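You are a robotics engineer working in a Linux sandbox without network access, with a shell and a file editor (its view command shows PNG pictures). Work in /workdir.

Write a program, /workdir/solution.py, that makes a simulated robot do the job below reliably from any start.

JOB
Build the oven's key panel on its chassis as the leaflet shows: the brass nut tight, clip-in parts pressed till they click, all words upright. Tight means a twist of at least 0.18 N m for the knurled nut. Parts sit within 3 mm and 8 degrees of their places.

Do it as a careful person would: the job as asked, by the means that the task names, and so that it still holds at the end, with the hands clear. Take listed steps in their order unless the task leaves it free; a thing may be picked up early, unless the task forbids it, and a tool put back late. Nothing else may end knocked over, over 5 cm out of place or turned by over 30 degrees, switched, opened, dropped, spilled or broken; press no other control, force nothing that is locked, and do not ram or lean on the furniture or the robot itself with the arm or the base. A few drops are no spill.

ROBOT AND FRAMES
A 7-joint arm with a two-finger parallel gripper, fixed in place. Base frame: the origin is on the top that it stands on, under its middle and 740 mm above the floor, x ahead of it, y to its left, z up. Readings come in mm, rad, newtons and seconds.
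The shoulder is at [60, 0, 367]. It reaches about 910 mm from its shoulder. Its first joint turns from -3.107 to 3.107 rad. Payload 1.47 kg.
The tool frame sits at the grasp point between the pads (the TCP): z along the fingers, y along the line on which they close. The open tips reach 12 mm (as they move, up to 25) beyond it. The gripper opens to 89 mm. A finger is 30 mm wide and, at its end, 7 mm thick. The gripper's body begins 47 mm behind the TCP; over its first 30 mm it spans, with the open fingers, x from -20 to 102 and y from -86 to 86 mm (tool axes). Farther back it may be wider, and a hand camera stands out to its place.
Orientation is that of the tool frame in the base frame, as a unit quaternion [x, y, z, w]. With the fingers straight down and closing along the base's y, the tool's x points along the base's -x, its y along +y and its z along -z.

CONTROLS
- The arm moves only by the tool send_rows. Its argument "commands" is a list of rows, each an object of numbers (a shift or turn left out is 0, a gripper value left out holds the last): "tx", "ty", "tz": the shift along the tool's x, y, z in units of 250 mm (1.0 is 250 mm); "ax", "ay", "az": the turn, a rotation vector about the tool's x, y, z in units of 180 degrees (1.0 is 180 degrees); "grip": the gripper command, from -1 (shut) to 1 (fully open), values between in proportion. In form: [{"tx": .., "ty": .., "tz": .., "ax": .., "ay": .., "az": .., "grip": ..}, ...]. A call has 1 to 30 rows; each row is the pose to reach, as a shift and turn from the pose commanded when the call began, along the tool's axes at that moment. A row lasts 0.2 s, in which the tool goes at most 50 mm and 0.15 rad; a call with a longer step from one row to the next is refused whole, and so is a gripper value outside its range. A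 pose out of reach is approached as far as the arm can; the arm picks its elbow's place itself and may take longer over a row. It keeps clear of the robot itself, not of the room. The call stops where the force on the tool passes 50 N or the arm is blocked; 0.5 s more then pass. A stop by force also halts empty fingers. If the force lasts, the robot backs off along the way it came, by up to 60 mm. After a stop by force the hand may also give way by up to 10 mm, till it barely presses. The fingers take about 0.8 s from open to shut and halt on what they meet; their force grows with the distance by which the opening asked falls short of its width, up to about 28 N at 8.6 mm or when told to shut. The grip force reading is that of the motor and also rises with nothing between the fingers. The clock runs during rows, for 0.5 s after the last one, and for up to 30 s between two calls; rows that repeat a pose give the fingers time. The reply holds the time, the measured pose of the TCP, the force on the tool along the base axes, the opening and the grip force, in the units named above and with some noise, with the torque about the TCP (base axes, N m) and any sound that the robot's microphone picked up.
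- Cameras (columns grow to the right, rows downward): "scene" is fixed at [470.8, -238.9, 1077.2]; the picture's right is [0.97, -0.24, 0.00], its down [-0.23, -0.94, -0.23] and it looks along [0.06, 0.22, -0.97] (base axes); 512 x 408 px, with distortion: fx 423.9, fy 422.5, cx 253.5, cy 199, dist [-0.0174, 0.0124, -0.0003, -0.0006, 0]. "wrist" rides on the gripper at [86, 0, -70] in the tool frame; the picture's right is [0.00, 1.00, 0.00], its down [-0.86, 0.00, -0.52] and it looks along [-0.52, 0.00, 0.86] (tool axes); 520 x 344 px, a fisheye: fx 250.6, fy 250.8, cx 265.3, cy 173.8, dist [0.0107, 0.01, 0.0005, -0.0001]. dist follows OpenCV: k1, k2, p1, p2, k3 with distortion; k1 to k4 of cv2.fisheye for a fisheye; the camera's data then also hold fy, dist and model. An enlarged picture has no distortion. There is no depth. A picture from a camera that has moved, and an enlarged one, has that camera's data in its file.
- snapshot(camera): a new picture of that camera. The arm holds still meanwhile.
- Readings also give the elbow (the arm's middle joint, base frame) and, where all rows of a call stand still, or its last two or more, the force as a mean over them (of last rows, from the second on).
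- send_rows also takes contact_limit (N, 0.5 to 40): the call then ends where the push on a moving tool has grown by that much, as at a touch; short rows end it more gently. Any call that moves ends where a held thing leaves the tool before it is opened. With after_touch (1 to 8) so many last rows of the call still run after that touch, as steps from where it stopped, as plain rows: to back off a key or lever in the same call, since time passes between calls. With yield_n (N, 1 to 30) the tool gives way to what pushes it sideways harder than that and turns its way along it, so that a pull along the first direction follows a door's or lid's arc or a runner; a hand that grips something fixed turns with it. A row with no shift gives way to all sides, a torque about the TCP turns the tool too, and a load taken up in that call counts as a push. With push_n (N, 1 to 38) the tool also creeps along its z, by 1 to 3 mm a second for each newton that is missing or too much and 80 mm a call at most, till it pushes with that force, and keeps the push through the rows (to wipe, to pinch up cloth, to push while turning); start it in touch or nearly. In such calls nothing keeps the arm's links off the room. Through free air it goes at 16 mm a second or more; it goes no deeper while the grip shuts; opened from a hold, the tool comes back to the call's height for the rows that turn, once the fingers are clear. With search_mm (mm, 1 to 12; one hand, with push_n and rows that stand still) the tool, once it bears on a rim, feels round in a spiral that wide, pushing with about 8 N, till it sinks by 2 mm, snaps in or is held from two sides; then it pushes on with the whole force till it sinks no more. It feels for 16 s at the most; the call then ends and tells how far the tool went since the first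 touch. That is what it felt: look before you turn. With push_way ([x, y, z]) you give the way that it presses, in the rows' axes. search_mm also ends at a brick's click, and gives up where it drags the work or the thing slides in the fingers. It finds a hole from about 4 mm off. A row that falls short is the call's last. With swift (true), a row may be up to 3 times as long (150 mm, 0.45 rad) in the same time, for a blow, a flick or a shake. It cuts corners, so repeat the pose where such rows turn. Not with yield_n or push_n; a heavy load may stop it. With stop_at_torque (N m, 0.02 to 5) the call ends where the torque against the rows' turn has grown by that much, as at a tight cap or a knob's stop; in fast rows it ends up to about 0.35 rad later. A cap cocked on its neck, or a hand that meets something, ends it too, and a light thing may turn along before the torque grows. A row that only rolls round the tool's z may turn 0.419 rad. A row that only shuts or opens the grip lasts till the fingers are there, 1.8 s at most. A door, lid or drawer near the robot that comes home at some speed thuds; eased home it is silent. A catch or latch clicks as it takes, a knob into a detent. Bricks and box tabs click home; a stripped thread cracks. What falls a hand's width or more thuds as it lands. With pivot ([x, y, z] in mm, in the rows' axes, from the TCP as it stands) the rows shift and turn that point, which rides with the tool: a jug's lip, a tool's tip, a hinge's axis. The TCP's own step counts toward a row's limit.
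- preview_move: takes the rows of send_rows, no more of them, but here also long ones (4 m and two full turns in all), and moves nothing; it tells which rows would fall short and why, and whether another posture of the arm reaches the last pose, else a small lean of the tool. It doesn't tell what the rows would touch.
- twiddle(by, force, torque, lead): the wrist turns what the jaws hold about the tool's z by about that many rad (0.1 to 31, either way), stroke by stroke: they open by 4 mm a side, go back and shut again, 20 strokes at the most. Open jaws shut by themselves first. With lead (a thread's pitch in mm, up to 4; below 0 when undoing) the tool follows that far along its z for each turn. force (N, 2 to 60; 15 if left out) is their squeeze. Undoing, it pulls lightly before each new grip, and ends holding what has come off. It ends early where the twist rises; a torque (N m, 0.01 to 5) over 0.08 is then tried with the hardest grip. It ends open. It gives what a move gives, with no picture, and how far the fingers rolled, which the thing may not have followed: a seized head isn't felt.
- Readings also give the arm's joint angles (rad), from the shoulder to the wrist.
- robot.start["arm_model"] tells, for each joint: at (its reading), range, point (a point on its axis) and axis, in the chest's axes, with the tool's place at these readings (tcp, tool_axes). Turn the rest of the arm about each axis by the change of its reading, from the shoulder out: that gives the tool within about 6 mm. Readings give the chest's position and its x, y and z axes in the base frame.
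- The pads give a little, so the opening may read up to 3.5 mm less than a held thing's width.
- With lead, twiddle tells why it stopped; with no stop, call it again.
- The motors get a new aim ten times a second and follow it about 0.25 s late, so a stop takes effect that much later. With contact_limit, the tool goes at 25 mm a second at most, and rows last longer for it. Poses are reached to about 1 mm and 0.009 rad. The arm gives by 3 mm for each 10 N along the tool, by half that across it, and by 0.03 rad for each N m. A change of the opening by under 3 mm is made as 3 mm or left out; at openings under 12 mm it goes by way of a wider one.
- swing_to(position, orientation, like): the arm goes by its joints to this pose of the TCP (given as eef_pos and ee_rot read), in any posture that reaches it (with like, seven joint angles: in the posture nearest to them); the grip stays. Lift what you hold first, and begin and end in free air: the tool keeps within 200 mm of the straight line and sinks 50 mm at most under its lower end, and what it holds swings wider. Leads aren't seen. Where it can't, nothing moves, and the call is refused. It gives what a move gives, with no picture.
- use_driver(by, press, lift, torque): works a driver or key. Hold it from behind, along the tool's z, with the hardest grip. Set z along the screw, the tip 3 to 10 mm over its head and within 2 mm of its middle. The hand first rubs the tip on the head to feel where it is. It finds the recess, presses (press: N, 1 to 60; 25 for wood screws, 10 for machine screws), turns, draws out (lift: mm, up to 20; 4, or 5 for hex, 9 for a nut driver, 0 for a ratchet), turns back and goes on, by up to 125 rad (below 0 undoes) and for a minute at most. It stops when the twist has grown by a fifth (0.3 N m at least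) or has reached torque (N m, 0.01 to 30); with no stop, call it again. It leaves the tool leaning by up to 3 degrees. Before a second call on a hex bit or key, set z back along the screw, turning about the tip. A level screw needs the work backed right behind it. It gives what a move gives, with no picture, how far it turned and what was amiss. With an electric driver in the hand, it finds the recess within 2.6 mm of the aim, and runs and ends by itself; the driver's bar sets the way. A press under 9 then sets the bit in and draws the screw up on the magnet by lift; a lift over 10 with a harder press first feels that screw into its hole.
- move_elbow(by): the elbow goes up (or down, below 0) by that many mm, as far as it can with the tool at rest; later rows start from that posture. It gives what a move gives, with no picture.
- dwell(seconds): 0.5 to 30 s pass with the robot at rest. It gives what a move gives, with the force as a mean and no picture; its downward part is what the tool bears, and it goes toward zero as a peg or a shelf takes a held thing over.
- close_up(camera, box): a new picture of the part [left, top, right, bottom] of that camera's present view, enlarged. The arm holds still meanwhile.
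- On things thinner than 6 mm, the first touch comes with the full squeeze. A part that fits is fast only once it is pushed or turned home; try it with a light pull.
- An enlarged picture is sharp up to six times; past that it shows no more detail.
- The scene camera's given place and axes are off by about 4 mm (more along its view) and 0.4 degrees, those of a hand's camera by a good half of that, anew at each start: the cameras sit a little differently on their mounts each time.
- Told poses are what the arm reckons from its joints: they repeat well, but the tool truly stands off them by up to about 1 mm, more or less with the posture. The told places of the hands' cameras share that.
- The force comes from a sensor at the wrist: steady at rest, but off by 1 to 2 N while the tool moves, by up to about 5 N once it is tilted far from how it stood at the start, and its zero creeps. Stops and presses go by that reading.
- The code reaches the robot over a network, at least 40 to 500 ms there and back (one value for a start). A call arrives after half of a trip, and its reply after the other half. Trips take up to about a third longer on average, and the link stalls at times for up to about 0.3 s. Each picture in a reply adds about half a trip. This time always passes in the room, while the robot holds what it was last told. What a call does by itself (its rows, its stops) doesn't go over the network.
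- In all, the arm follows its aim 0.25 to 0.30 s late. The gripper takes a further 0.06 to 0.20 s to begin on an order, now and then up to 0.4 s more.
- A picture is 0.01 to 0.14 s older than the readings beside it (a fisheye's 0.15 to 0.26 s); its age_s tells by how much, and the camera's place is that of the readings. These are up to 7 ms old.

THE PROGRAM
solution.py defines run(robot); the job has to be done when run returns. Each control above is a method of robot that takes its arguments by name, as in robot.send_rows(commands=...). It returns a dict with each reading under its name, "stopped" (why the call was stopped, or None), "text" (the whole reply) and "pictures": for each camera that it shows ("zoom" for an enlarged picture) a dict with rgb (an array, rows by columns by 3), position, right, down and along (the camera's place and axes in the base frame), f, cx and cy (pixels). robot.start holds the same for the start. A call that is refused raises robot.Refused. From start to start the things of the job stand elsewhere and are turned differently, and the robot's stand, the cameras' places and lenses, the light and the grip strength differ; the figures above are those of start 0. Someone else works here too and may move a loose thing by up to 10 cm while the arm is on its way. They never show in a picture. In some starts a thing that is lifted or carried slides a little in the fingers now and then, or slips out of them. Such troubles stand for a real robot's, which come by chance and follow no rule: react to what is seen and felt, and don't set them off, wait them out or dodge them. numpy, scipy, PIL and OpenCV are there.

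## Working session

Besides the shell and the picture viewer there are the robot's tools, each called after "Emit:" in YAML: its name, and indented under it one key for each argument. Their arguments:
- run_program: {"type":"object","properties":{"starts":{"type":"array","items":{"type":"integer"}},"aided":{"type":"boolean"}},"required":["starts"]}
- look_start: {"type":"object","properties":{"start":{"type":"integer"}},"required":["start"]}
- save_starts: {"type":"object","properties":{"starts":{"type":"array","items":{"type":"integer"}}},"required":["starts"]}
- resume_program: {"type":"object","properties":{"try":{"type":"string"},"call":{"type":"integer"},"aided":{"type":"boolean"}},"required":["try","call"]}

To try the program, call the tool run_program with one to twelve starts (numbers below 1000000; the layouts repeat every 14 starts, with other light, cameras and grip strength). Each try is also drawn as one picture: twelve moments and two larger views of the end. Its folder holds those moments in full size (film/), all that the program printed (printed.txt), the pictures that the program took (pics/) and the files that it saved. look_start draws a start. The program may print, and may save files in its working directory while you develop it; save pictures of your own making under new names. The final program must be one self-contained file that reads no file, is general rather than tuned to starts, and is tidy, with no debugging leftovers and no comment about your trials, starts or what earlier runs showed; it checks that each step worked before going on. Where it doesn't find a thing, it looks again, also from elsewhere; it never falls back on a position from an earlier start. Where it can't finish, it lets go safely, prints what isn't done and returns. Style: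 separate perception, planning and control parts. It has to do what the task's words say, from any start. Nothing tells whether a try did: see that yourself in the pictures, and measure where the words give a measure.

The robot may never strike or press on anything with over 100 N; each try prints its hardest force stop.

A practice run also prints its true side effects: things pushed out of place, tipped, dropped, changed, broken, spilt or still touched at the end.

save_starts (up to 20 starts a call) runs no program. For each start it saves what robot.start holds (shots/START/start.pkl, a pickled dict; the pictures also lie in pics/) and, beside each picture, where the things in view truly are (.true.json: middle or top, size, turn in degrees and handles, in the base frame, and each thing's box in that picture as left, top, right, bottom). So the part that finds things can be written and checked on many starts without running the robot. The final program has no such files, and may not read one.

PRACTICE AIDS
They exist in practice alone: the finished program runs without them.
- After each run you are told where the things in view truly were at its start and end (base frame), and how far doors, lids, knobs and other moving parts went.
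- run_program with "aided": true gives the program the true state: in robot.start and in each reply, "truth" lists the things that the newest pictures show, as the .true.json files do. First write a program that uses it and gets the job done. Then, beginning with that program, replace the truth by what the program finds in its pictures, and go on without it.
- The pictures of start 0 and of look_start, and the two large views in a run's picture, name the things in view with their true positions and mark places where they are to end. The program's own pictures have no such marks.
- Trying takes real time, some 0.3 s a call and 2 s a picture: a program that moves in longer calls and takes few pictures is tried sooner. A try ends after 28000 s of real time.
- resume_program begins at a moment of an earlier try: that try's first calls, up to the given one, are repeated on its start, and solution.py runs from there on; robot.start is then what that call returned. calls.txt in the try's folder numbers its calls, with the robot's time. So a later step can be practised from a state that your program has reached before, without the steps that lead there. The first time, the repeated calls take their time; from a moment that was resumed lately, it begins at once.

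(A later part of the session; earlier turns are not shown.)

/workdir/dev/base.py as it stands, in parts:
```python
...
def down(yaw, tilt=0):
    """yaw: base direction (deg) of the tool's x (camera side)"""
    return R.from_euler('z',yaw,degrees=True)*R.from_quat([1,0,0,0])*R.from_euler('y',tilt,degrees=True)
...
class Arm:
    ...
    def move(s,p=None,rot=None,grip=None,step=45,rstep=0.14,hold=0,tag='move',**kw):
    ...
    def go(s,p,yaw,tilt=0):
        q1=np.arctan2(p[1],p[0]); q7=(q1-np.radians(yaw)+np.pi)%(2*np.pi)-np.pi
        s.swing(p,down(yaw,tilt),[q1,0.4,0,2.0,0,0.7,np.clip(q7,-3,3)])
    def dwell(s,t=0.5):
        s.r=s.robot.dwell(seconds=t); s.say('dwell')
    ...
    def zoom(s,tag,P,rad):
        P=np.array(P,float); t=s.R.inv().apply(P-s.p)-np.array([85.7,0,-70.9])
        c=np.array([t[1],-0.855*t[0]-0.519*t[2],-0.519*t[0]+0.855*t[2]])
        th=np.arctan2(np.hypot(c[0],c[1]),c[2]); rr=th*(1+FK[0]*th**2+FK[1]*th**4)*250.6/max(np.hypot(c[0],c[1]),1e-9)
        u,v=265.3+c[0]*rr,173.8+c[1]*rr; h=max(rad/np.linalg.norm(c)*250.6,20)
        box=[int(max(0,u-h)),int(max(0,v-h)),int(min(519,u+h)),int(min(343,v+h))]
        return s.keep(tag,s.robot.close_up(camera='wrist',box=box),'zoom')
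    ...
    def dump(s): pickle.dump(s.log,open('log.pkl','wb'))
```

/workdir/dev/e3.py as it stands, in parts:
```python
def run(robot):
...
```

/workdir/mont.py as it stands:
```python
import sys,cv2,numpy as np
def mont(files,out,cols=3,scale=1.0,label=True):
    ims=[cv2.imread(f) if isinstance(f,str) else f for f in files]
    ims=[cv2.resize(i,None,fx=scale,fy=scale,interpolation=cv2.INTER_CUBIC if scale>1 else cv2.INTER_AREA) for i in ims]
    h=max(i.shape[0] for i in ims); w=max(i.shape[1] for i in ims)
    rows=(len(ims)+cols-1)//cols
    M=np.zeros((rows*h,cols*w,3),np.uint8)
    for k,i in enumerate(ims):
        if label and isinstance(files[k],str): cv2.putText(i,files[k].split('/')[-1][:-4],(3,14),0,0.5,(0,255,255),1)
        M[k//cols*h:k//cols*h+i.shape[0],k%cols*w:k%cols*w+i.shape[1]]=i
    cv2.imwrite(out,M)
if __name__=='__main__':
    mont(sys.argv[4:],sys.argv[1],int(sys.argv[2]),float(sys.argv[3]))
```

View /workdir/v/a.png

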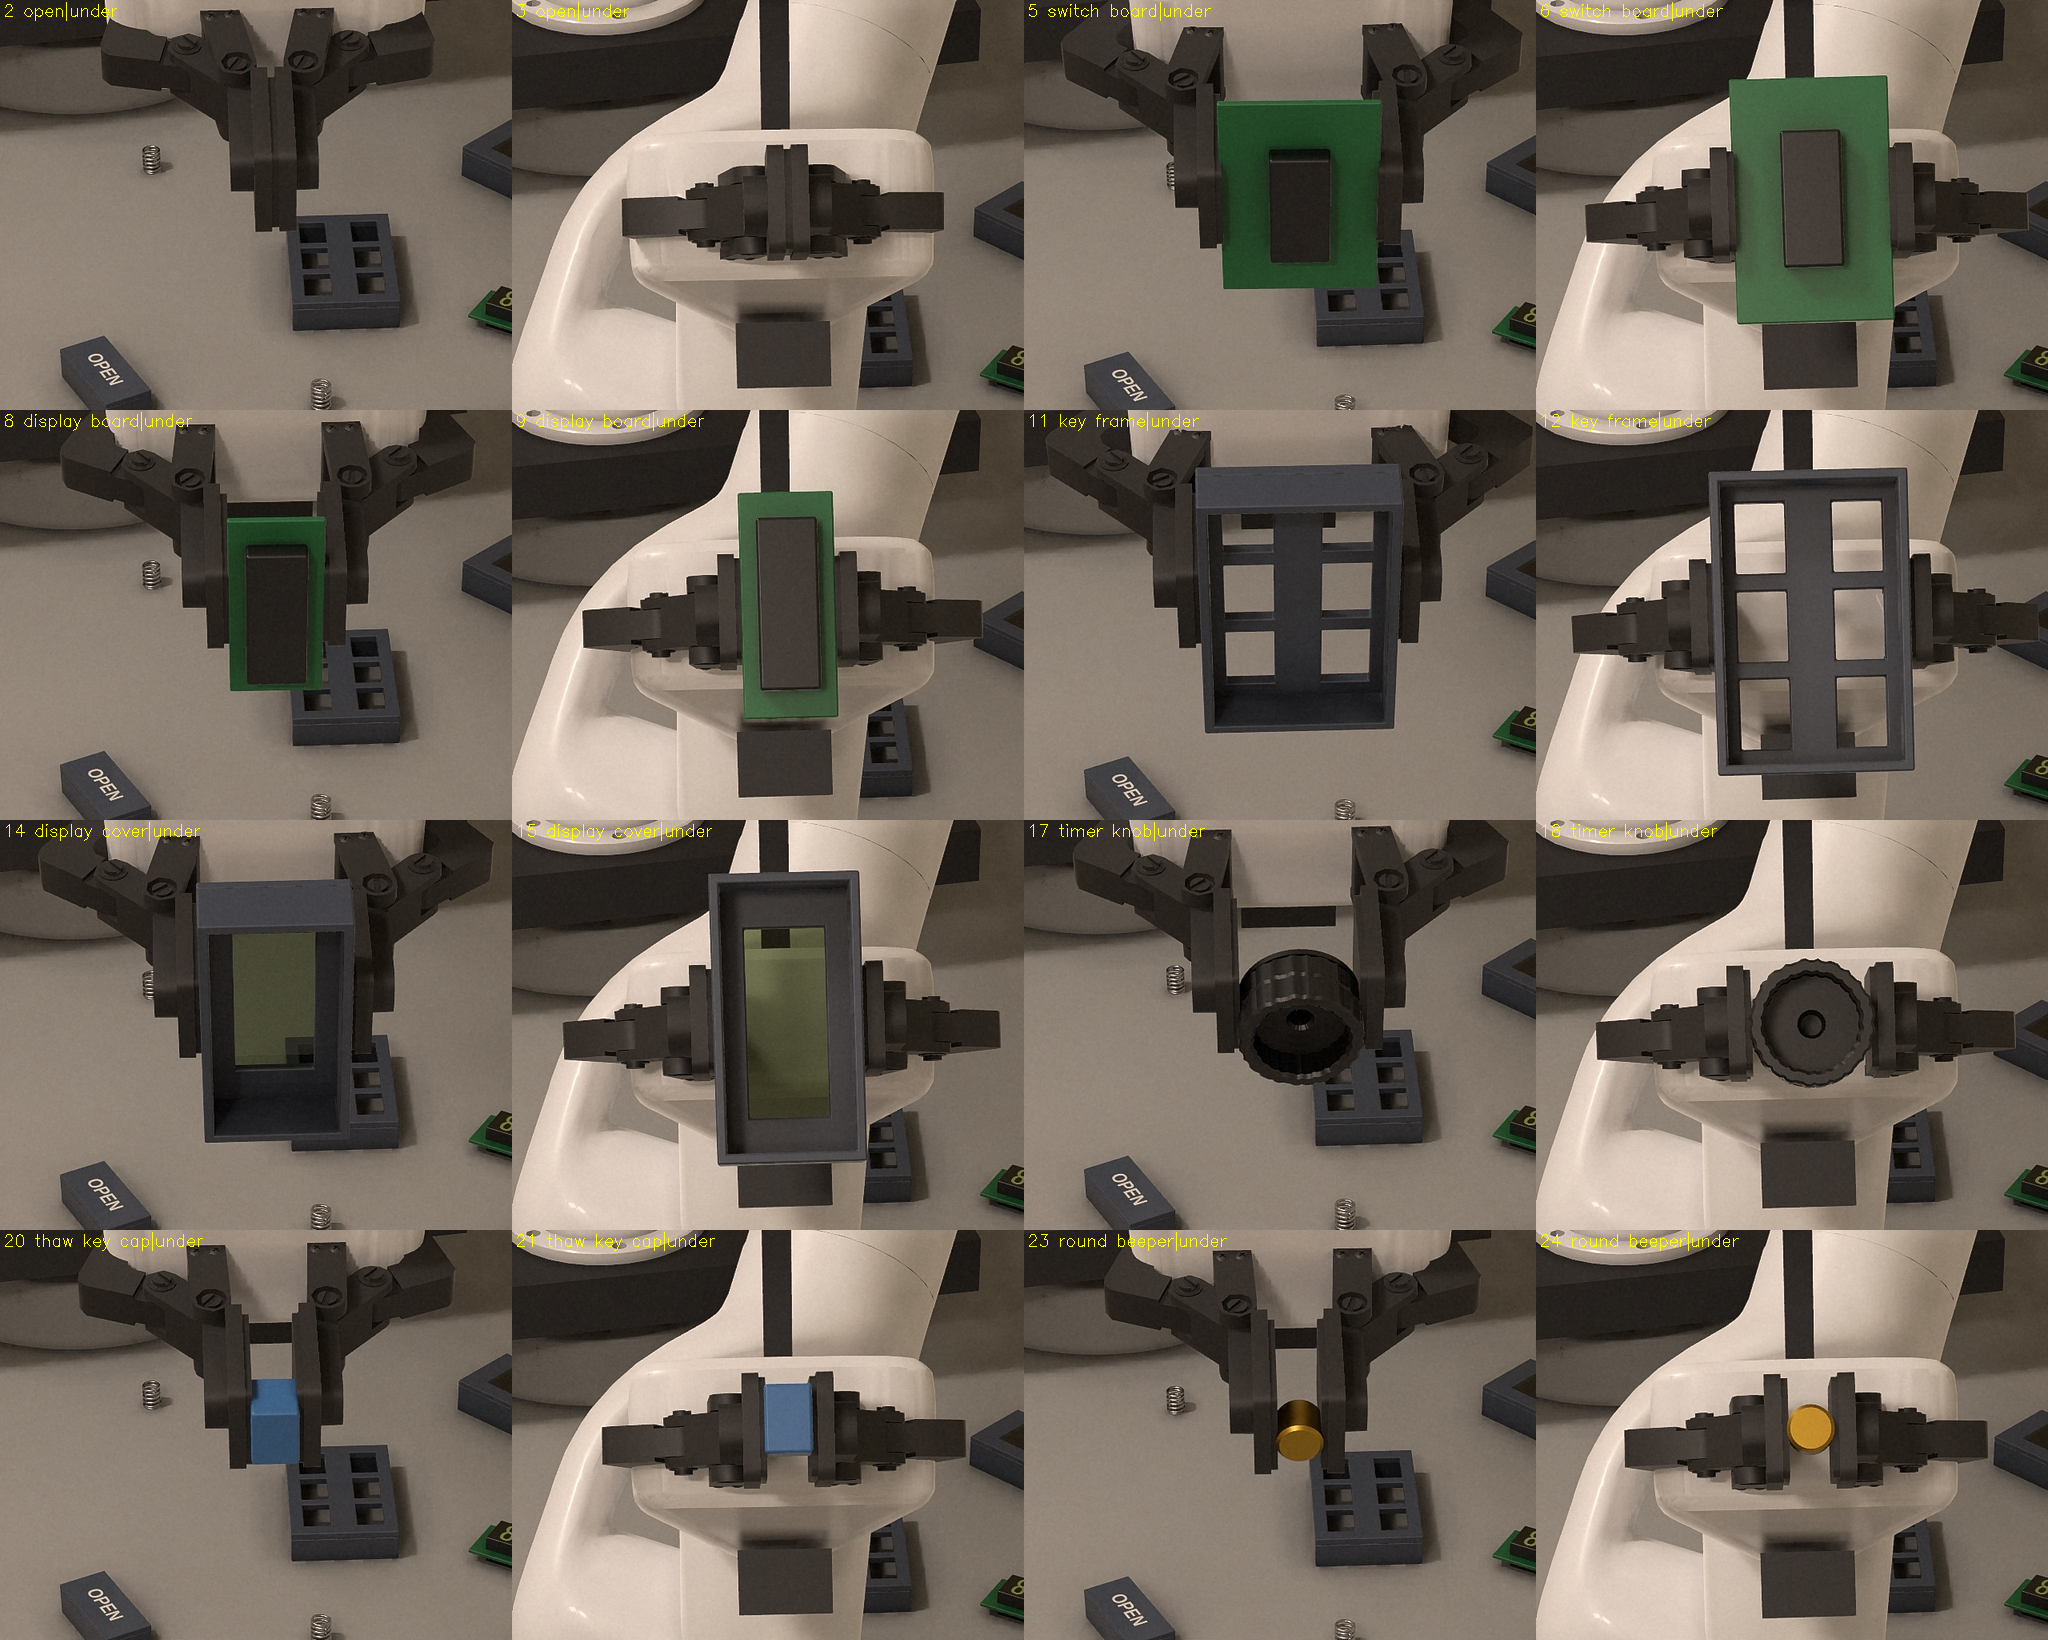

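View /workdir/v/b.png

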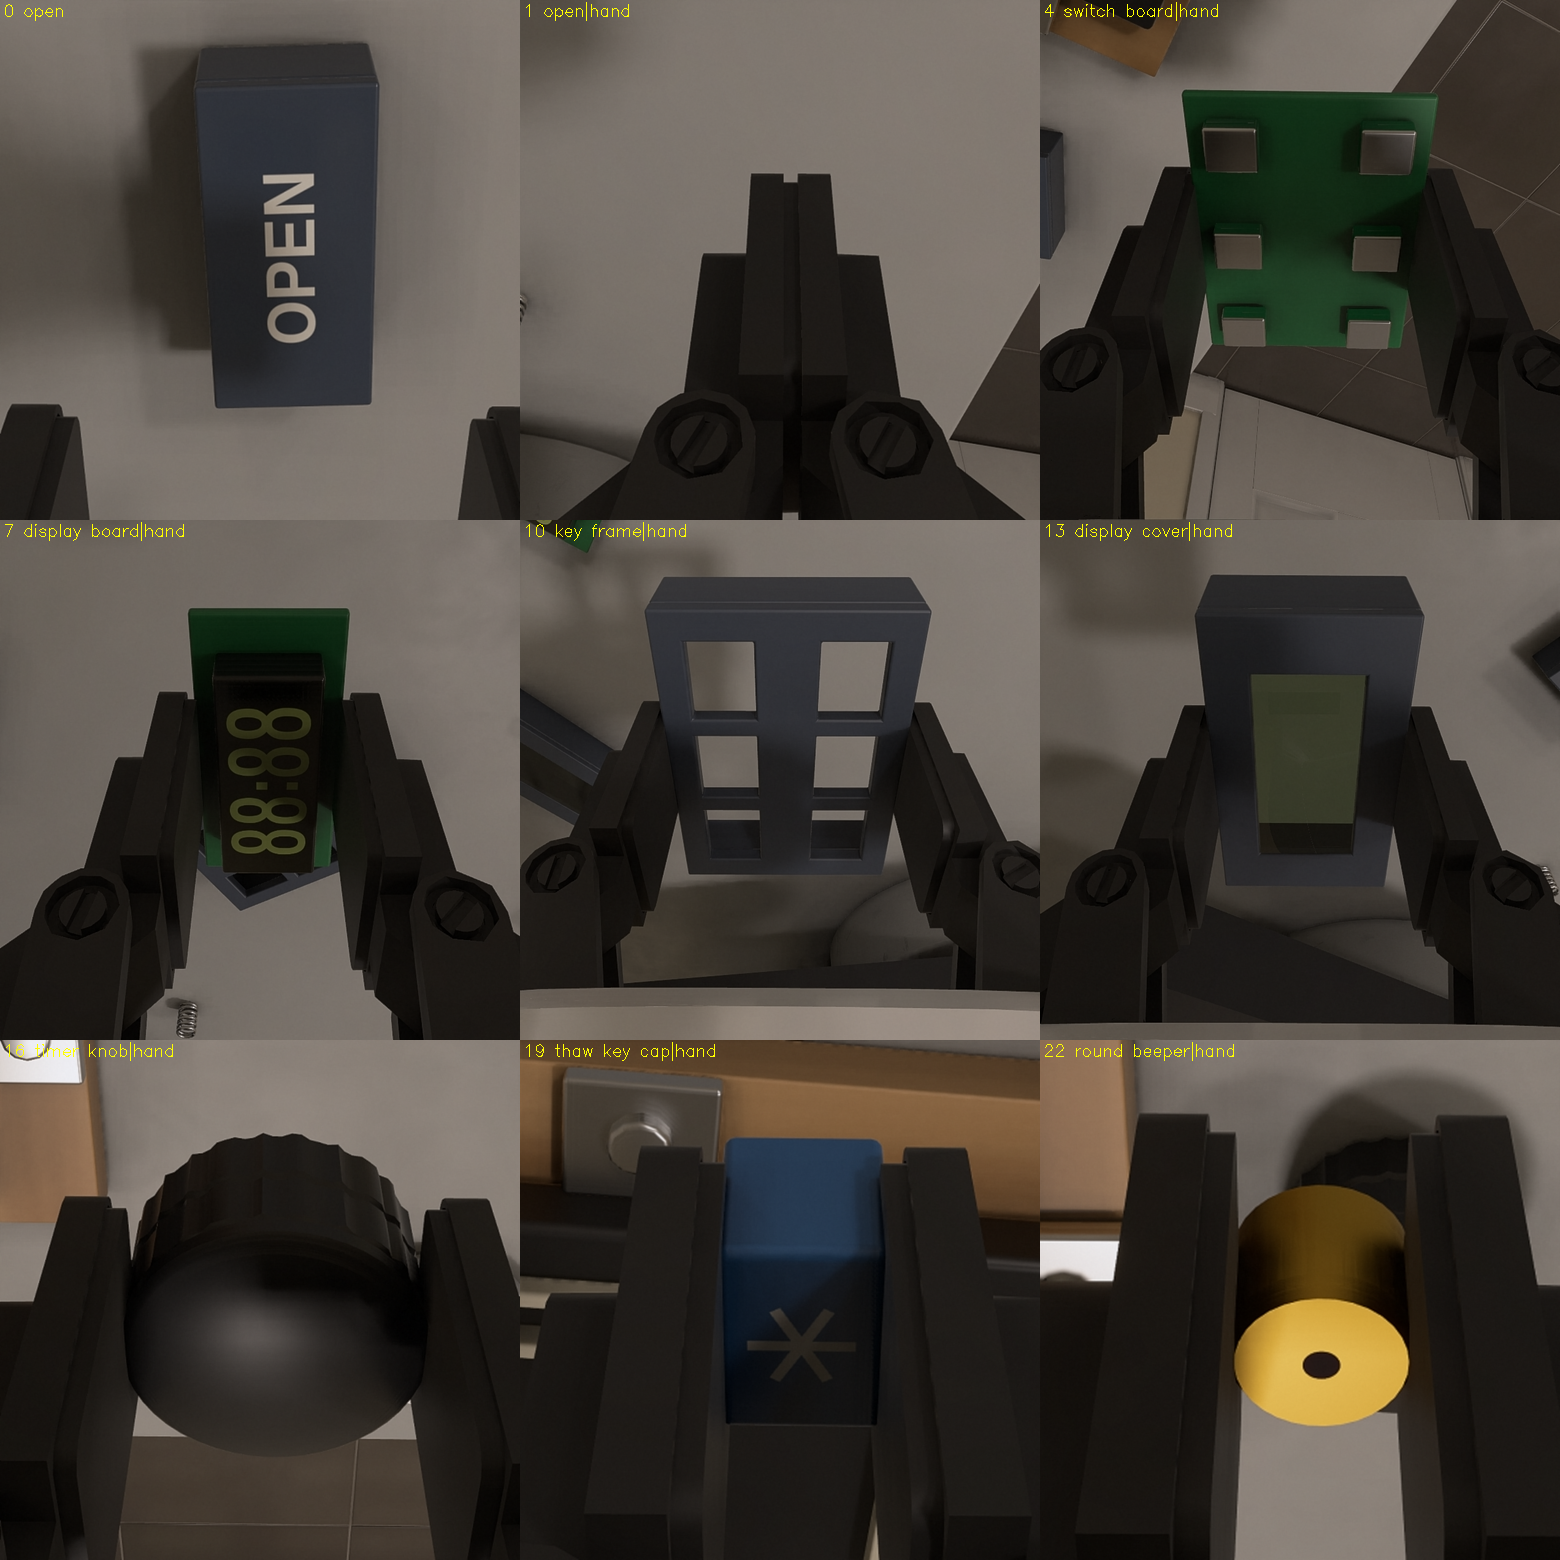

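```bash
cd /workdir
cat > dev/rect.py <<'EOF'
import numpy as np,cv2
def proj(c,P):
    D=P-c['position']; x,y,z=D@c['right'],D@c['down'],D@c['along']
    if c.get('model')=='fisheye':
        r=np.hypot(x,y); th=np.arctan2(r,z); k=c['dist']; t=th*(1+k[0]*th**2+k[1]*th**4+k[2]*th**6+k[3]*th**8)/r
        return c['cx']+c['f']*x*t,c['cy']+c['fy']*y*t
    return c['cx']+c['f']*x/z,c['cy']+c['f']*y/z
def rect(c,x0,x1,y0,y1,z,s,grid=10,yaw=0,o=(0,0)):
    xs,ys=np.meshgrid(np.arange(x0,x1,1/s),np.arange(y1,y0,-1/s))
    a=np.radians(yaw)
    u,v=proj(c,np.dstack([o[0]+xs*np.cos(a)-ys*np.sin(a),o[1]+xs*np.sin(a)+ys*np.cos(a),np.full_like(xs,z)]))
    im=cv2.remap(c['rgb'][:,:,::-1],u.astype('f4'),v.astype('f4'),cv2.INTER_CUBIC)
    if grid:
        g=im.copy()
        for x in range(int(np.ceil(x0/grid))*grid,int(x1),grid): cv2.line(g,(int(s*(x-x0)),0),(int(s*(x-x0)),9999),(0,255,255),1); cv2.putText(im,str(x),(int(s*(x-x0)),12),0,.35,(0,255,255))
        for y in range(int(np.ceil(y0/grid))*grid,int(y1),grid): cv2.line(g,(0,int(s*(y1-y))),(9999,int(s*(y1-y))),(0,255,255),1); cv2.putText(im,str(y),(0,int(s*(y1-y))),0,.35,(0,255,255))
        im=cv2.addWeighted(im,.75,g,.25,0)
    return im
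EOF
python3 - <<'EOF'
import sys,pickle; sys.path.insert(0,'dev')
from rect import *
L=pickle.load(open('runs/006_start4/log.pkl','rb'))
for z in (20,24,26,28,30,32):
    a=[rect(L[i]['pic'],470,540,20,60,z,4,0).astype('f4').mean(2) for i in (2,6,10,14)]
    print(z,np.std(a,0).mean())
out=[]
for g in (1,13):
    ims=[rect(L[i]['pic'],430,580,-135,150,28,4.5) for i in range(g,g+4)]
    M=ims[0].copy()
    for k,(y) in enumerate((65,2,-60)):
        r=int((150-8-y)*4.5); M[r:]=ims[k+1][r:]
    out.append(M)
cv2.imwrite('v/a.png',np.hstack(out))
EOF
```

```text
20 43.26192
24 41.138844
26 39.449078
28 37.118862
30 35.711033
32 35.558884
```

View /workdir/v/a.png

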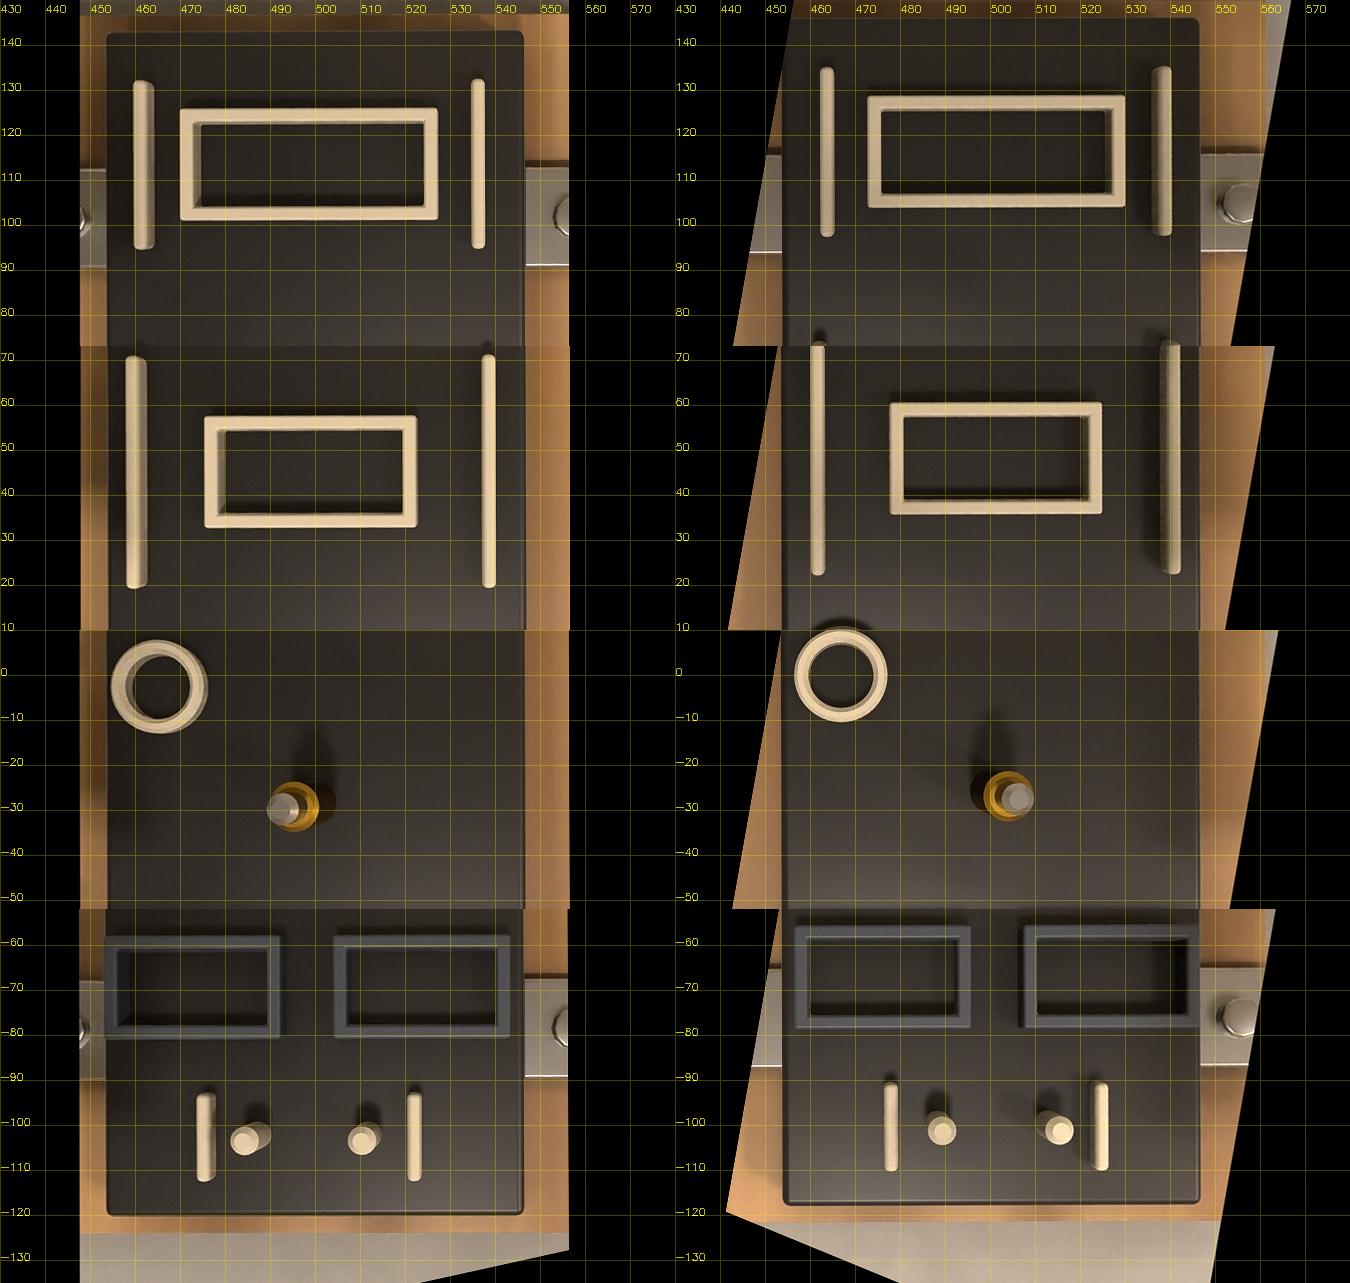

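```bash
cd /workdir; python3 - <<'EOF'
import pickle,numpy as np
from scipy.spatial.transform import Rotation as R
np.set_printoptions(precision=4,suppress=True,linewidth=150)
def mount(pic,p,q):
    Rt=R.from_quat(q); C=np.c_[pic['right'],pic['down'],pic['along']]
    return np.r_[Rt.inv().apply(pic['position']-np.array(p)),(Rt.inv()*R.from_matrix(C)).as_euler('ZXY',degrees=True)]
for s in [0,1,2,3,4,5,6,7,8,9,11,12,13]:
    d=pickle.load(open(f'shots/{s}/start.pkl','rb')); print(s,mount(d['pictures']['wrist'],d['eef_pos'],d['ee_rot']))
L=pickle.load(open('runs/006_start4/log.pkl','rb'))
M=np.array([mount(e['pic'],e['p'],e['q']) for e in L]); print(M.mean(0),M.std(0))
L=pickle.load(open('runs/005_start4/log.pkl','rb'))
M=np.array([mount(e['pic'],e['p'],e['q']) for e in L if 'top' in e['tag']]); print(M.mean(0),M.std(0))
print(sorted(set(round(e['pic']['f']) for e in L))[-5:])
for s in (0,1,5): print(pickle.load(open(f'shots/{s}/start.pkl','rb'))['arm_model'])
EOF
```

```text
0 [ 85.5582  -0.2299 -70.7717  89.8587 -31.0623  -0.1472]
1 [ 86.1005   0.0858 -71.0005  89.9332 -31.1771   0.1005]
2 [ 86.1      0.     -70.9     90.0647 -31.2055   0.0663]
3 [ 85.8     -0.2    -71.1     89.9316 -31.1259  -0.0125]
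4 [ 85.8      0.1    -71.2     90.0052 -31.1927   0.0447]
5 [ 85.5      0.1    -70.8     90.0092 -31.1799   0.0328]
6 [ 85.4586  -0.1    -70.7711  90.0056 -31.0752  -0.0107]
7 [ 85.3     -0.0706 -70.9     89.9572 -31.1357   0.0143]
8 [ 85.5     -0.4    -71.1     90.0073 -31.1721  -0.0413]
9 [ 85.8005  -0.0866 -70.9005  89.9835 -31.1721   0.087 ]
11 [ 85.5      0.5    -71.      90.0327 -31.121   -0.0616]
12 [ 85.6587   0.0402 -70.8712  89.848  -30.957   -0.0599]
13 [ 85.56     0.3995 -71.0703  89.9159 -31.1037  -0.0713]
[ 85.4114   0.0295 -70.9026  89.9844 -31.1113  -0.0042] [0.3714 0.2507 0.1258 0.0507 0.0715 0.0412]
[ 85.6605   0.0928 -70.9698  90.009  -31.1435  -0.0126] [0.3642 0.3166 0.155  0.0602 0.0563 0.0645]
[1436, 1611, 1648, 1816, 1940]
{'at': [-0.43878, 0.02723, -0.16598, 2.09073, 0.00733, 1.02329, 2.53422], 'range': [[-3.05433, 3.05433], [-2.02458, 2.05949], [-3.05433, 3.05433], [-0.05236, 3.15905], [-3.05433, 3.05433], [-1.65806, 3.10669], [-3.05433, 3.05433]], 'point': [[60.0, 0.0, 0.0], [60.0, 0.0, 0.0], [67.2, -3.4, 292.9], [110.4, -33.2, 291.5], [383.9, -222.9, 179.7], [383.9, -222.9, 179.7], [446.4, -266.2, 82.7]], 'axis': [[0.0, 0.0, 1.0], [0.4249, 0.9052, 0.0], [0.0246, -0.0115, 0.9996], [0.5685, 0.8226, -0.0045], [0.7014, -0.4876, -0.5199], [0.5717, 0.8205, 0.0017], [0.0016, 0.001, -1.0]], 'slides': [False, False, False, False, False, False, False], 'tcp': [446.7, -266.1, -67.1], 'tool_axes': [[-1.0, 0.0012, -0.0016], [0.0012, 1.0, 0.001], [0.0016, 0.001, -1.0]]}
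{'at': [-1.14354, 0.67562, 1.51233, 2.08619, -0.75869, 1.14162, -2.41292], 'range': [[-3.05433, 3.05433], [-2.02458, 2.05949], [-3.05433, 3.05433], [-0.05236, 3.15905], [-3.05433, 3.05433], [-1.65806, 3.10669], [-3.05433, 3.05433]], 'point': [[60.0, 0.0, 0.0], [60.0, 0.0, 0.0], [135.9, -166.8, 228.7], [184.6, -147.2, 226.7], [470.2, 35.6, 135.3], [470.2, 35.6, 135.3], [527.0, 86.0, 38.3]], 'axis': [[0.0, 0.0, 1.0], [0.9101, 0.4144, 0.0], [0.2591, -0.5692, 0.7803], [-0.2696, 0.7332, 0.6243], [0.6793, 0.6043, -0.4164], [-0.6652, 0.7466, -0.0016], [0.0008, -0.0014, -1.0]], 'slides': [False, False, False, False, False, False, False], 'tcp': [527.1, 85.8, -111.5], 'tool_axes': [[-1.0, 0.0009, -0.0008], [0.0009, 1.0, -0.0014], [0.0008, -0.0014, -1.0]]}
{'at': [1.26501, -0.52273, -0.72431, 2.35061, -0.36041, 1.21999, -2.4014], 'range': [[-3.05433, 3.05433], [-2.02458, 2.05949], [-3.05433, 3.05433], [-0.05236, 3.15905], [-3.05433, 3.05433], [-1.65806, 3.10669], [-3.05433, 3.05433]], 'point': [[60.0, 0.0, 0.0], [60.0, 0.0, 0.0], [15.9, -139.5, 253.9], [59.4, -117.5, 273.5], [333.8, 95.9, 224.1], [333.8, 95.9, 224.1], [390.0, 147.1, 127.1]], 'axis': [[0.0, 0.0, 1.0], [-0.9536, 0.3011, 0.0], [-0.1503, -0.4761, 0.8664], [-0.5413, 0.773, 0.3308], [0.6939, 0.6329, -0.3433], [-0.674, 0.7387, -0.0005], [0.0006, -0.0001, -1.0]], 'slides': [False, False, False, False, False, False, False], 'tcp': [390.1, 147.1, -22.7], 'tool_axes': [[-1.0, 0.0006, -0.0006], [0.0006, 1.0, -0.0001], [0.0006, -0.0001, -1.0]]}
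```

```bash
cd /workdir; cat > dev/e4.py <<'EOF'
def run(robot):
    a=Arm(robot)
    try:
        C=np.array([499,46,30.])
        a.go([450,0,200],0); a.move([440,46,100],hold=2)
        for k in range(8):
            a.dwell(0.5); a.zoom('static',C,30)
        for k in range(4): a.zoom('static2',C,30)
        for d in ([0.3,0,0],[0.3,0,0],[0,0.3,0],[0,0.3,0],[0,0,-0.3],[-1,0,0],[0,-1,0],[0,0,-10],[0,0,10]):
            a.move(a.p+d,hold=1); a.zoom('step',C,30)
        for p,yaw,tl in (([162,120,25],0,0),([162,120,25],0,-20),([162,120,25],0,-40),([162,120,25],180,20),([162,120,25],90,0),([878,32,30],0,20),([878,32,30],0,30)):
            d=a.R.inv().apply(np.array(p)-a.p); w=(a.R.inv()*down(yaw,tl)).as_rotvec()
            t0=time.time()
            r=robot.preview_move(commands=[dict(zip(['tx','ty','tz','ax','ay','az'],map(float,np.r_[d/250,w/np.pi])))])
            print(p,yaw,tl,time.time()-t0,{k:v for k,v in r.items()})
    finally: a.dump()
EOF
cat dev/base.py dev/e4.py > solution.py
```

```text
(no output)
```

Emit:
run_program:
  starts: [4]

```text
start 4: the program ran to its end; ended at 24 s after 47 calls; force stops 0; side effects: none; picture: runs/009_start4/film.png
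truly, at the start (base frame, mm): scale ring middle [305.0, -63.0, 4.0], turned -76.0 degrees; coil spring middle [408.0, 120.0, 7.0], turned 35.0 degrees; coil spring middle [277.0, -158.0, 7.0], turned -96.0 degrees; display board middle [323.0, 122.0, 8.0], turned -83.0 degrees; display cover middle [375.0, 16.0, 10.0], turned 179.0 degrees; switch board middle [177.0, 184.0, 6.0], turned -130.0 degrees; key frame middle [220.0, 39.0, 9.0], turned 97.0 degrees; thaw key cap middle [771.0, 2.0, 8.0], turned 77.0 degrees; power key cap middle [772.0, 57.0, 8.0], turned -110.0 degrees; timer key cap middle [847.0, 3.0, 8.0], turned -72.0 degrees; minus key cap middle [741.0, 163.0, 8.0], turned -131.0 degrees; plate key cap middle [800.0, -138.0, 8.0], turned -73.0 degrees; plus key cap middle [673.0, -152.0, 8.0], turned -141.0 degrees; round beeper middle [599.0, -62.0, 7.0], turned -109.0 degrees; knurled nut middle [583.0, 196.0, 5.0], turned -146.0 degrees; timer knob middle [680.0, -38.0, 11.0], turned 68.0 degrees
truly, at the end (base frame, mm): scale ring middle [305.0, -63.0, 4.0], turned -76.0 degrees; coil spring middle [408.0, 120.0, 7.0], turned 35.0 degrees; coil spring middle [277.0, -158.0, 7.0], turned -96.0 degrees; display board middle [323.0, 122.0, 8.0], turned -83.0 degrees; display cover middle [375.0, 16.0, 10.0], turned 179.0 degrees; switch board middle [177.0, 184.0, 6.0], turned -130.0 degrees; key frame middle [220.0, 39.0, 9.0], turned 97.0 degrees; thaw key cap middle [771.0, 2.0, 8.0], turned 77.0 degrees; power key cap middle [772.0, 57.0, 8.0], turned -110.0 degrees; timer key cap middle [847.0, 3.0, 8.0], turned -72.0 degrees; minus key cap middle [741.0, 163.0, 8.0], turned -131.0 degrees; plate key cap middle [800.0, -138.0, 8.0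], turned -73.0 degrees; plus key cap middle [673.0, -152.0, 8.0], turned -141.0 degrees; round beeper middle [599.0, -62.0, 7.0], turned -109.0 degrees; knurled nut middle [583.0, 196.0, 5.0], turned -146.0 degrees; timer knob middle [680.0, -38.0, 11.0], turned 68.0 degrees
.6  0.2] rerr=[0.1 0.  0.2] F=[0.1, -0.2, 0.2] T=[0.02, 0.03, 0.0] o=88.7 g=0.1 None []
move           t=20.6 p=[440.2, 46.9, 99.9] err=[0.6 0.3 0.2] rerr=[0.1 0.  0.2] F=[0.4, -0.2, -0.1] T=[0.03, 0.06, 0.0] o=88.7 g=0.1 None []
move           t=21.6 p=[439.9, 45.7, 100.0] err=[0.3 0.1 0.3] rerr=[0.1 0.  0.2] F=[0.1, -0.3, -0.1] T=[0.04, 0.03, 0.0] o=88.7 g=0.1 None []
move           t=22.7 p=[439.6, 45.4, 89.8] err=[ 0.  -0.2  0.1] rerr=[0.1 0.  0.2] F=[0.0, -0.2, -0.2] T=[0.04, 0.01, 0.0] o=88.7 g=0.1 None []
move           t=23.7 p=[439.8, 45.6, 99.7] err=[0.2 0.  0. ] rerr=[0.1 0.  0.2] F=[0.0, -0.1, -0.1] T=[0.01, -0.01, -0.01] o=88.7 g=0.1 None []
[162, 120, 25] 0 0 0.5339155197143555 {'stopped': None, 'text': "would fall short: row 1 (row 1: the arm would meet the robot's body; short by 3.0 mm and 0.0 rad; no clear posture reaches the last pose from here; it does with the tool turned by [-0.192, 0.192, 0.0] rad about the base axes)", 'would fall short': "row 1 (row 1: the arm would meet the robot's body; short by 3.0 mm and 0.0 rad; no clear posture reaches the last pose from here; it does with the tool turned by [-0.192, 0.192, 0.0] rad about the base axes)", 'pictures': {}}
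[162, 120, 25] 0 -20 0.16843175888061523 {'stopped': None, 'text': 'every row is in reach', 'every row is in reach': '', 'pictures': {}}
[162, 120, 25] 0 -40 0.15262985229492188 {'stopped': None, 'text': 'every row is in reach', 'every row is in reach': '', 'pictures': {}}
[162, 120, 25] 180 20 0.19736576080322266 {'stopped': None, 'text': 'every row is in reach', 'every row is in reach': '', 'pictures': {}}
[162, 120, 25] 90 0 0.6738901138305664 {'stopped': None, 'text': "would fall short: row 1 (row 1: the arm would meet the robot's body; short by 62.0 mm and 0.314 rad; no clear posture reaches the last pose from here)", 'would fall short': "row 1 (row 1: the arm would meet the robot's body; short by 62.0 mm and 0.314 rad; no clear posture reaches the last pose from here)", 'pictures': {}}
[878, 32, 30] 0 20 0.6310505867004395 {'stopped': None, 'text': 'would fall short: row 1 (row 1: the arm is stretched; short by 31.0 mm and 0.017 rad; no clear posture reaches the last pose from here)', 'would fall short': 'row 1 (row 1: the arm is stretched; short by 31.0 mm and 0.017 rad; no clear posture reaches the last pose from here)', 'pictures': {}}
[878, 32, 30] 0 30 0.1691756248474121 {'stopped': None, 'text': 'every row is in reach', 'every row is in reach': '', 'pictures': {}}
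```

```bash
cd /workdir; tail -7 runs/009_start4/printed.txt | cut -c1-700; python3 - <<'EOF'
import sys,pickle; sys.path.insert(0,'dev')
from rect import *
np.set_printoptions(precision=2,suppress=True,linewidth=170)
L=pickle.load(open('runs/009_start4/log.pkl','rb'))
ref=None
for e in L:
    im=rect(e['pic'],470,526,28,62,31,10,0).astype('f4').mean(2)
    if ref is None: ref=im
    W=np.eye(2,3,dtype='f4'); cv2.findTransformECC(ref,im,W,cv2.MOTION_TRANSLATION)
    print(e['tag'],e['cp'],e['p'],e['pic']['position'],e['pic']['along']*100,W[:,2]/10)
EOF
```

```text
[162, 120, 25] 0 0 0.5339155197143555 {'stopped': None, 'text': "would fall short: row 1 (row 1: the arm would meet the robot's body; short by 3.0 mm and 0.0 rad; no clear posture reaches the last pose from here; it does with the tool turned by [-0.192, 0.192, 0.0] rad about the base axes)", 'would fall short': "row 1 (row 1: the arm would meet the robot's body; short by 3.0 mm and 0.0 rad; no clear posture reaches the last pose from here; it does with the tool turned by [-0.192, 0.192, 0.0] rad about the base axes)", 'pictures': {}}
[162, 120, 25] 0 -20 0.16843175888061523 {'stopped': None, 'text': 'every row is in reach', 'every row is in reach': '', 'pictures': {}}
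[162, 120, 25] 0 -40 0.15262985229492188 {'stopped': None, 'text': 'every row is in reach', 'every row is in reach': '', 'pictures': {}}
[162, 120, 25] 180 20 0.19736576080322266 {'stopped': None, 'text': 'every row is in reach', 'every row is in reach': '', 'pictures': {}}
[162, 120, 25] 90 0 0.6738901138305664 {'stopped': None, 'text': "would fall short: row 1 (row 1: the arm would meet the robot's body; short by 62.0 mm and 0.314 rad; no clear posture reaches the last pose from here)", 'would fall short': "row 1 (row 1: the arm would meet the robot's body; short by 62.0 mm and 0.314 rad; no clear posture reaches the last pose from here)", 'pictures': {}}
[878, 32, 30] 0 20 0.6310505867004395 {'stopped': None, 'text': 'would fall short: row 1 (row 1: the arm is stretched; short by 31.0 mm and 0.017 rad; no clear posture reaches the last pose from here)', 'would fall short': 'row 1 (row 1: the arm is stretched; short by 31.0 mm and 0.017 rad; no clear posture reaches the last pose from here)', 'pictures': {}}
[878, 32, 30] 0 30 0.1691756248474121 {'stopped': None, 'text': 'every row is in reach', 'every row is in reach': '', 'pictures': {}}
static [440.  46. 100.] [440.3, 45.9, 99.9] [525.6  46.2 171. ] [-51.59   0.12 -85.67] [0. 0.]
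static [440.  46. 100.] [440.3, 46.0, 99.9] [525.6  46.3 170.9] [-51.59   0.11 -85.67] [ 0.04 -0.07]
static [440.  46. 100.] [440.3, 46.0, 99.9] [525.6  46.2 170.9] [-51.59   0.12 -85.67] [0.04 0.  ]
static [440.  46. 100.] [440.3, 45.9, 99.9] [525.6  46.2 170.9] [-51.59   0.12 -85.67] [0.04 0.01]
static [440.  46. 100.] [440.3, 46.0, 99.9] [525.6  46.3 170.9] [-51.59   0.12 -85.67] [ 0.04 -0.08]
static [440.  46. 100.] [440.3, 46.0, 99.9] [525.6  46.3 170.9] [-51.59   0.11 -85.67] [ 0.04 -0.08]
static [440.  46. 100.] [440.3, 45.9, 99.9] [525.6  46.2 170.9] [-51.59   0.12 -85.67] [ 0.04 -0.01]
static [440.  46. 100.] [440.3, 45.9, 99.9] [525.6  46.2 170.9] [-51.59   0.12 -85.67] [0.04 0.02]
static2 [440.  46. 100.] [440.3, 45.9, 99.9] [525.6  46.3 170.9] [-51.59   0.12 -85.67] [ 0.04 -0.07]
static2 [440.  46. 100.] [440.3, 45.9, 99.9] [525.6  46.3 170.9] [-51.59   0.11 -85.67] [ 0.04 -0.07]
static2 [440.  46. 100.] [440.3, 45.9, 99.9] [525.6  46.2 170.9] [-51.59   0.12 -85.67] [0.04 0.02]
static2 [440.  46. 100.] [440.3, 45.9, 99.9] [525.6  46.2 170.9] [-51.59   0.12 -85.67] [ 0.05 -0.  ]
step [440.3  46.  100. ] [440.3, 45.9, 99.9] [525.6  46.2 170.9] [-51.59   0.12 -85.67] [ 0.04 -0.  ]
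step [440.6  46.  100. ] [440.3, 45.9, 99.9] [525.6  46.2 170.9] [-51.59   0.12 -85.67] [0.03 0.03]
step [440.6  46.3 100. ] [440.3, 45.9, 99.9] [525.6  46.2 170.9] [-51.59   0.12 -85.67] [ 0.06 -0.01]
step [440.6  46.6 100. ] [440.3, 46.0, 99.9] [525.6  46.3 170.9] [-51.59   0.11 -85.67] [ 0.06 -0.1 ]
step [440.6  46.6  99.7] [440.3, 46.0, 99.9] [525.6  46.3 170.9] [-51.59   0.12 -85.67] [ 0.06 -0.11]
step [439.6  46.6  99.7] [440.2, 46.9, 99.9] [525.4  47.2 170.9] [-51.58   0.05 -85.67] [-0.13  0.1 ]
step [439.6  45.6  99.7] [439.9, 45.7, 100.0] [525.1  45.9 170.9] [-51.59   0.06 -85.67] [-0.21  0.08]
step [439.6  45.6  89.7] [439.6, 45.4, 89.8] [524.9  45.8 160.7] [-51.62   0.08 -85.64] [-0.21  0.16]
step [439.6  45.6  99.7] [439.8, 45.6, 99.7] [525.   45.9 170.7] [-51.62   0.12 -85.64] [-0.05 -0.01]
```

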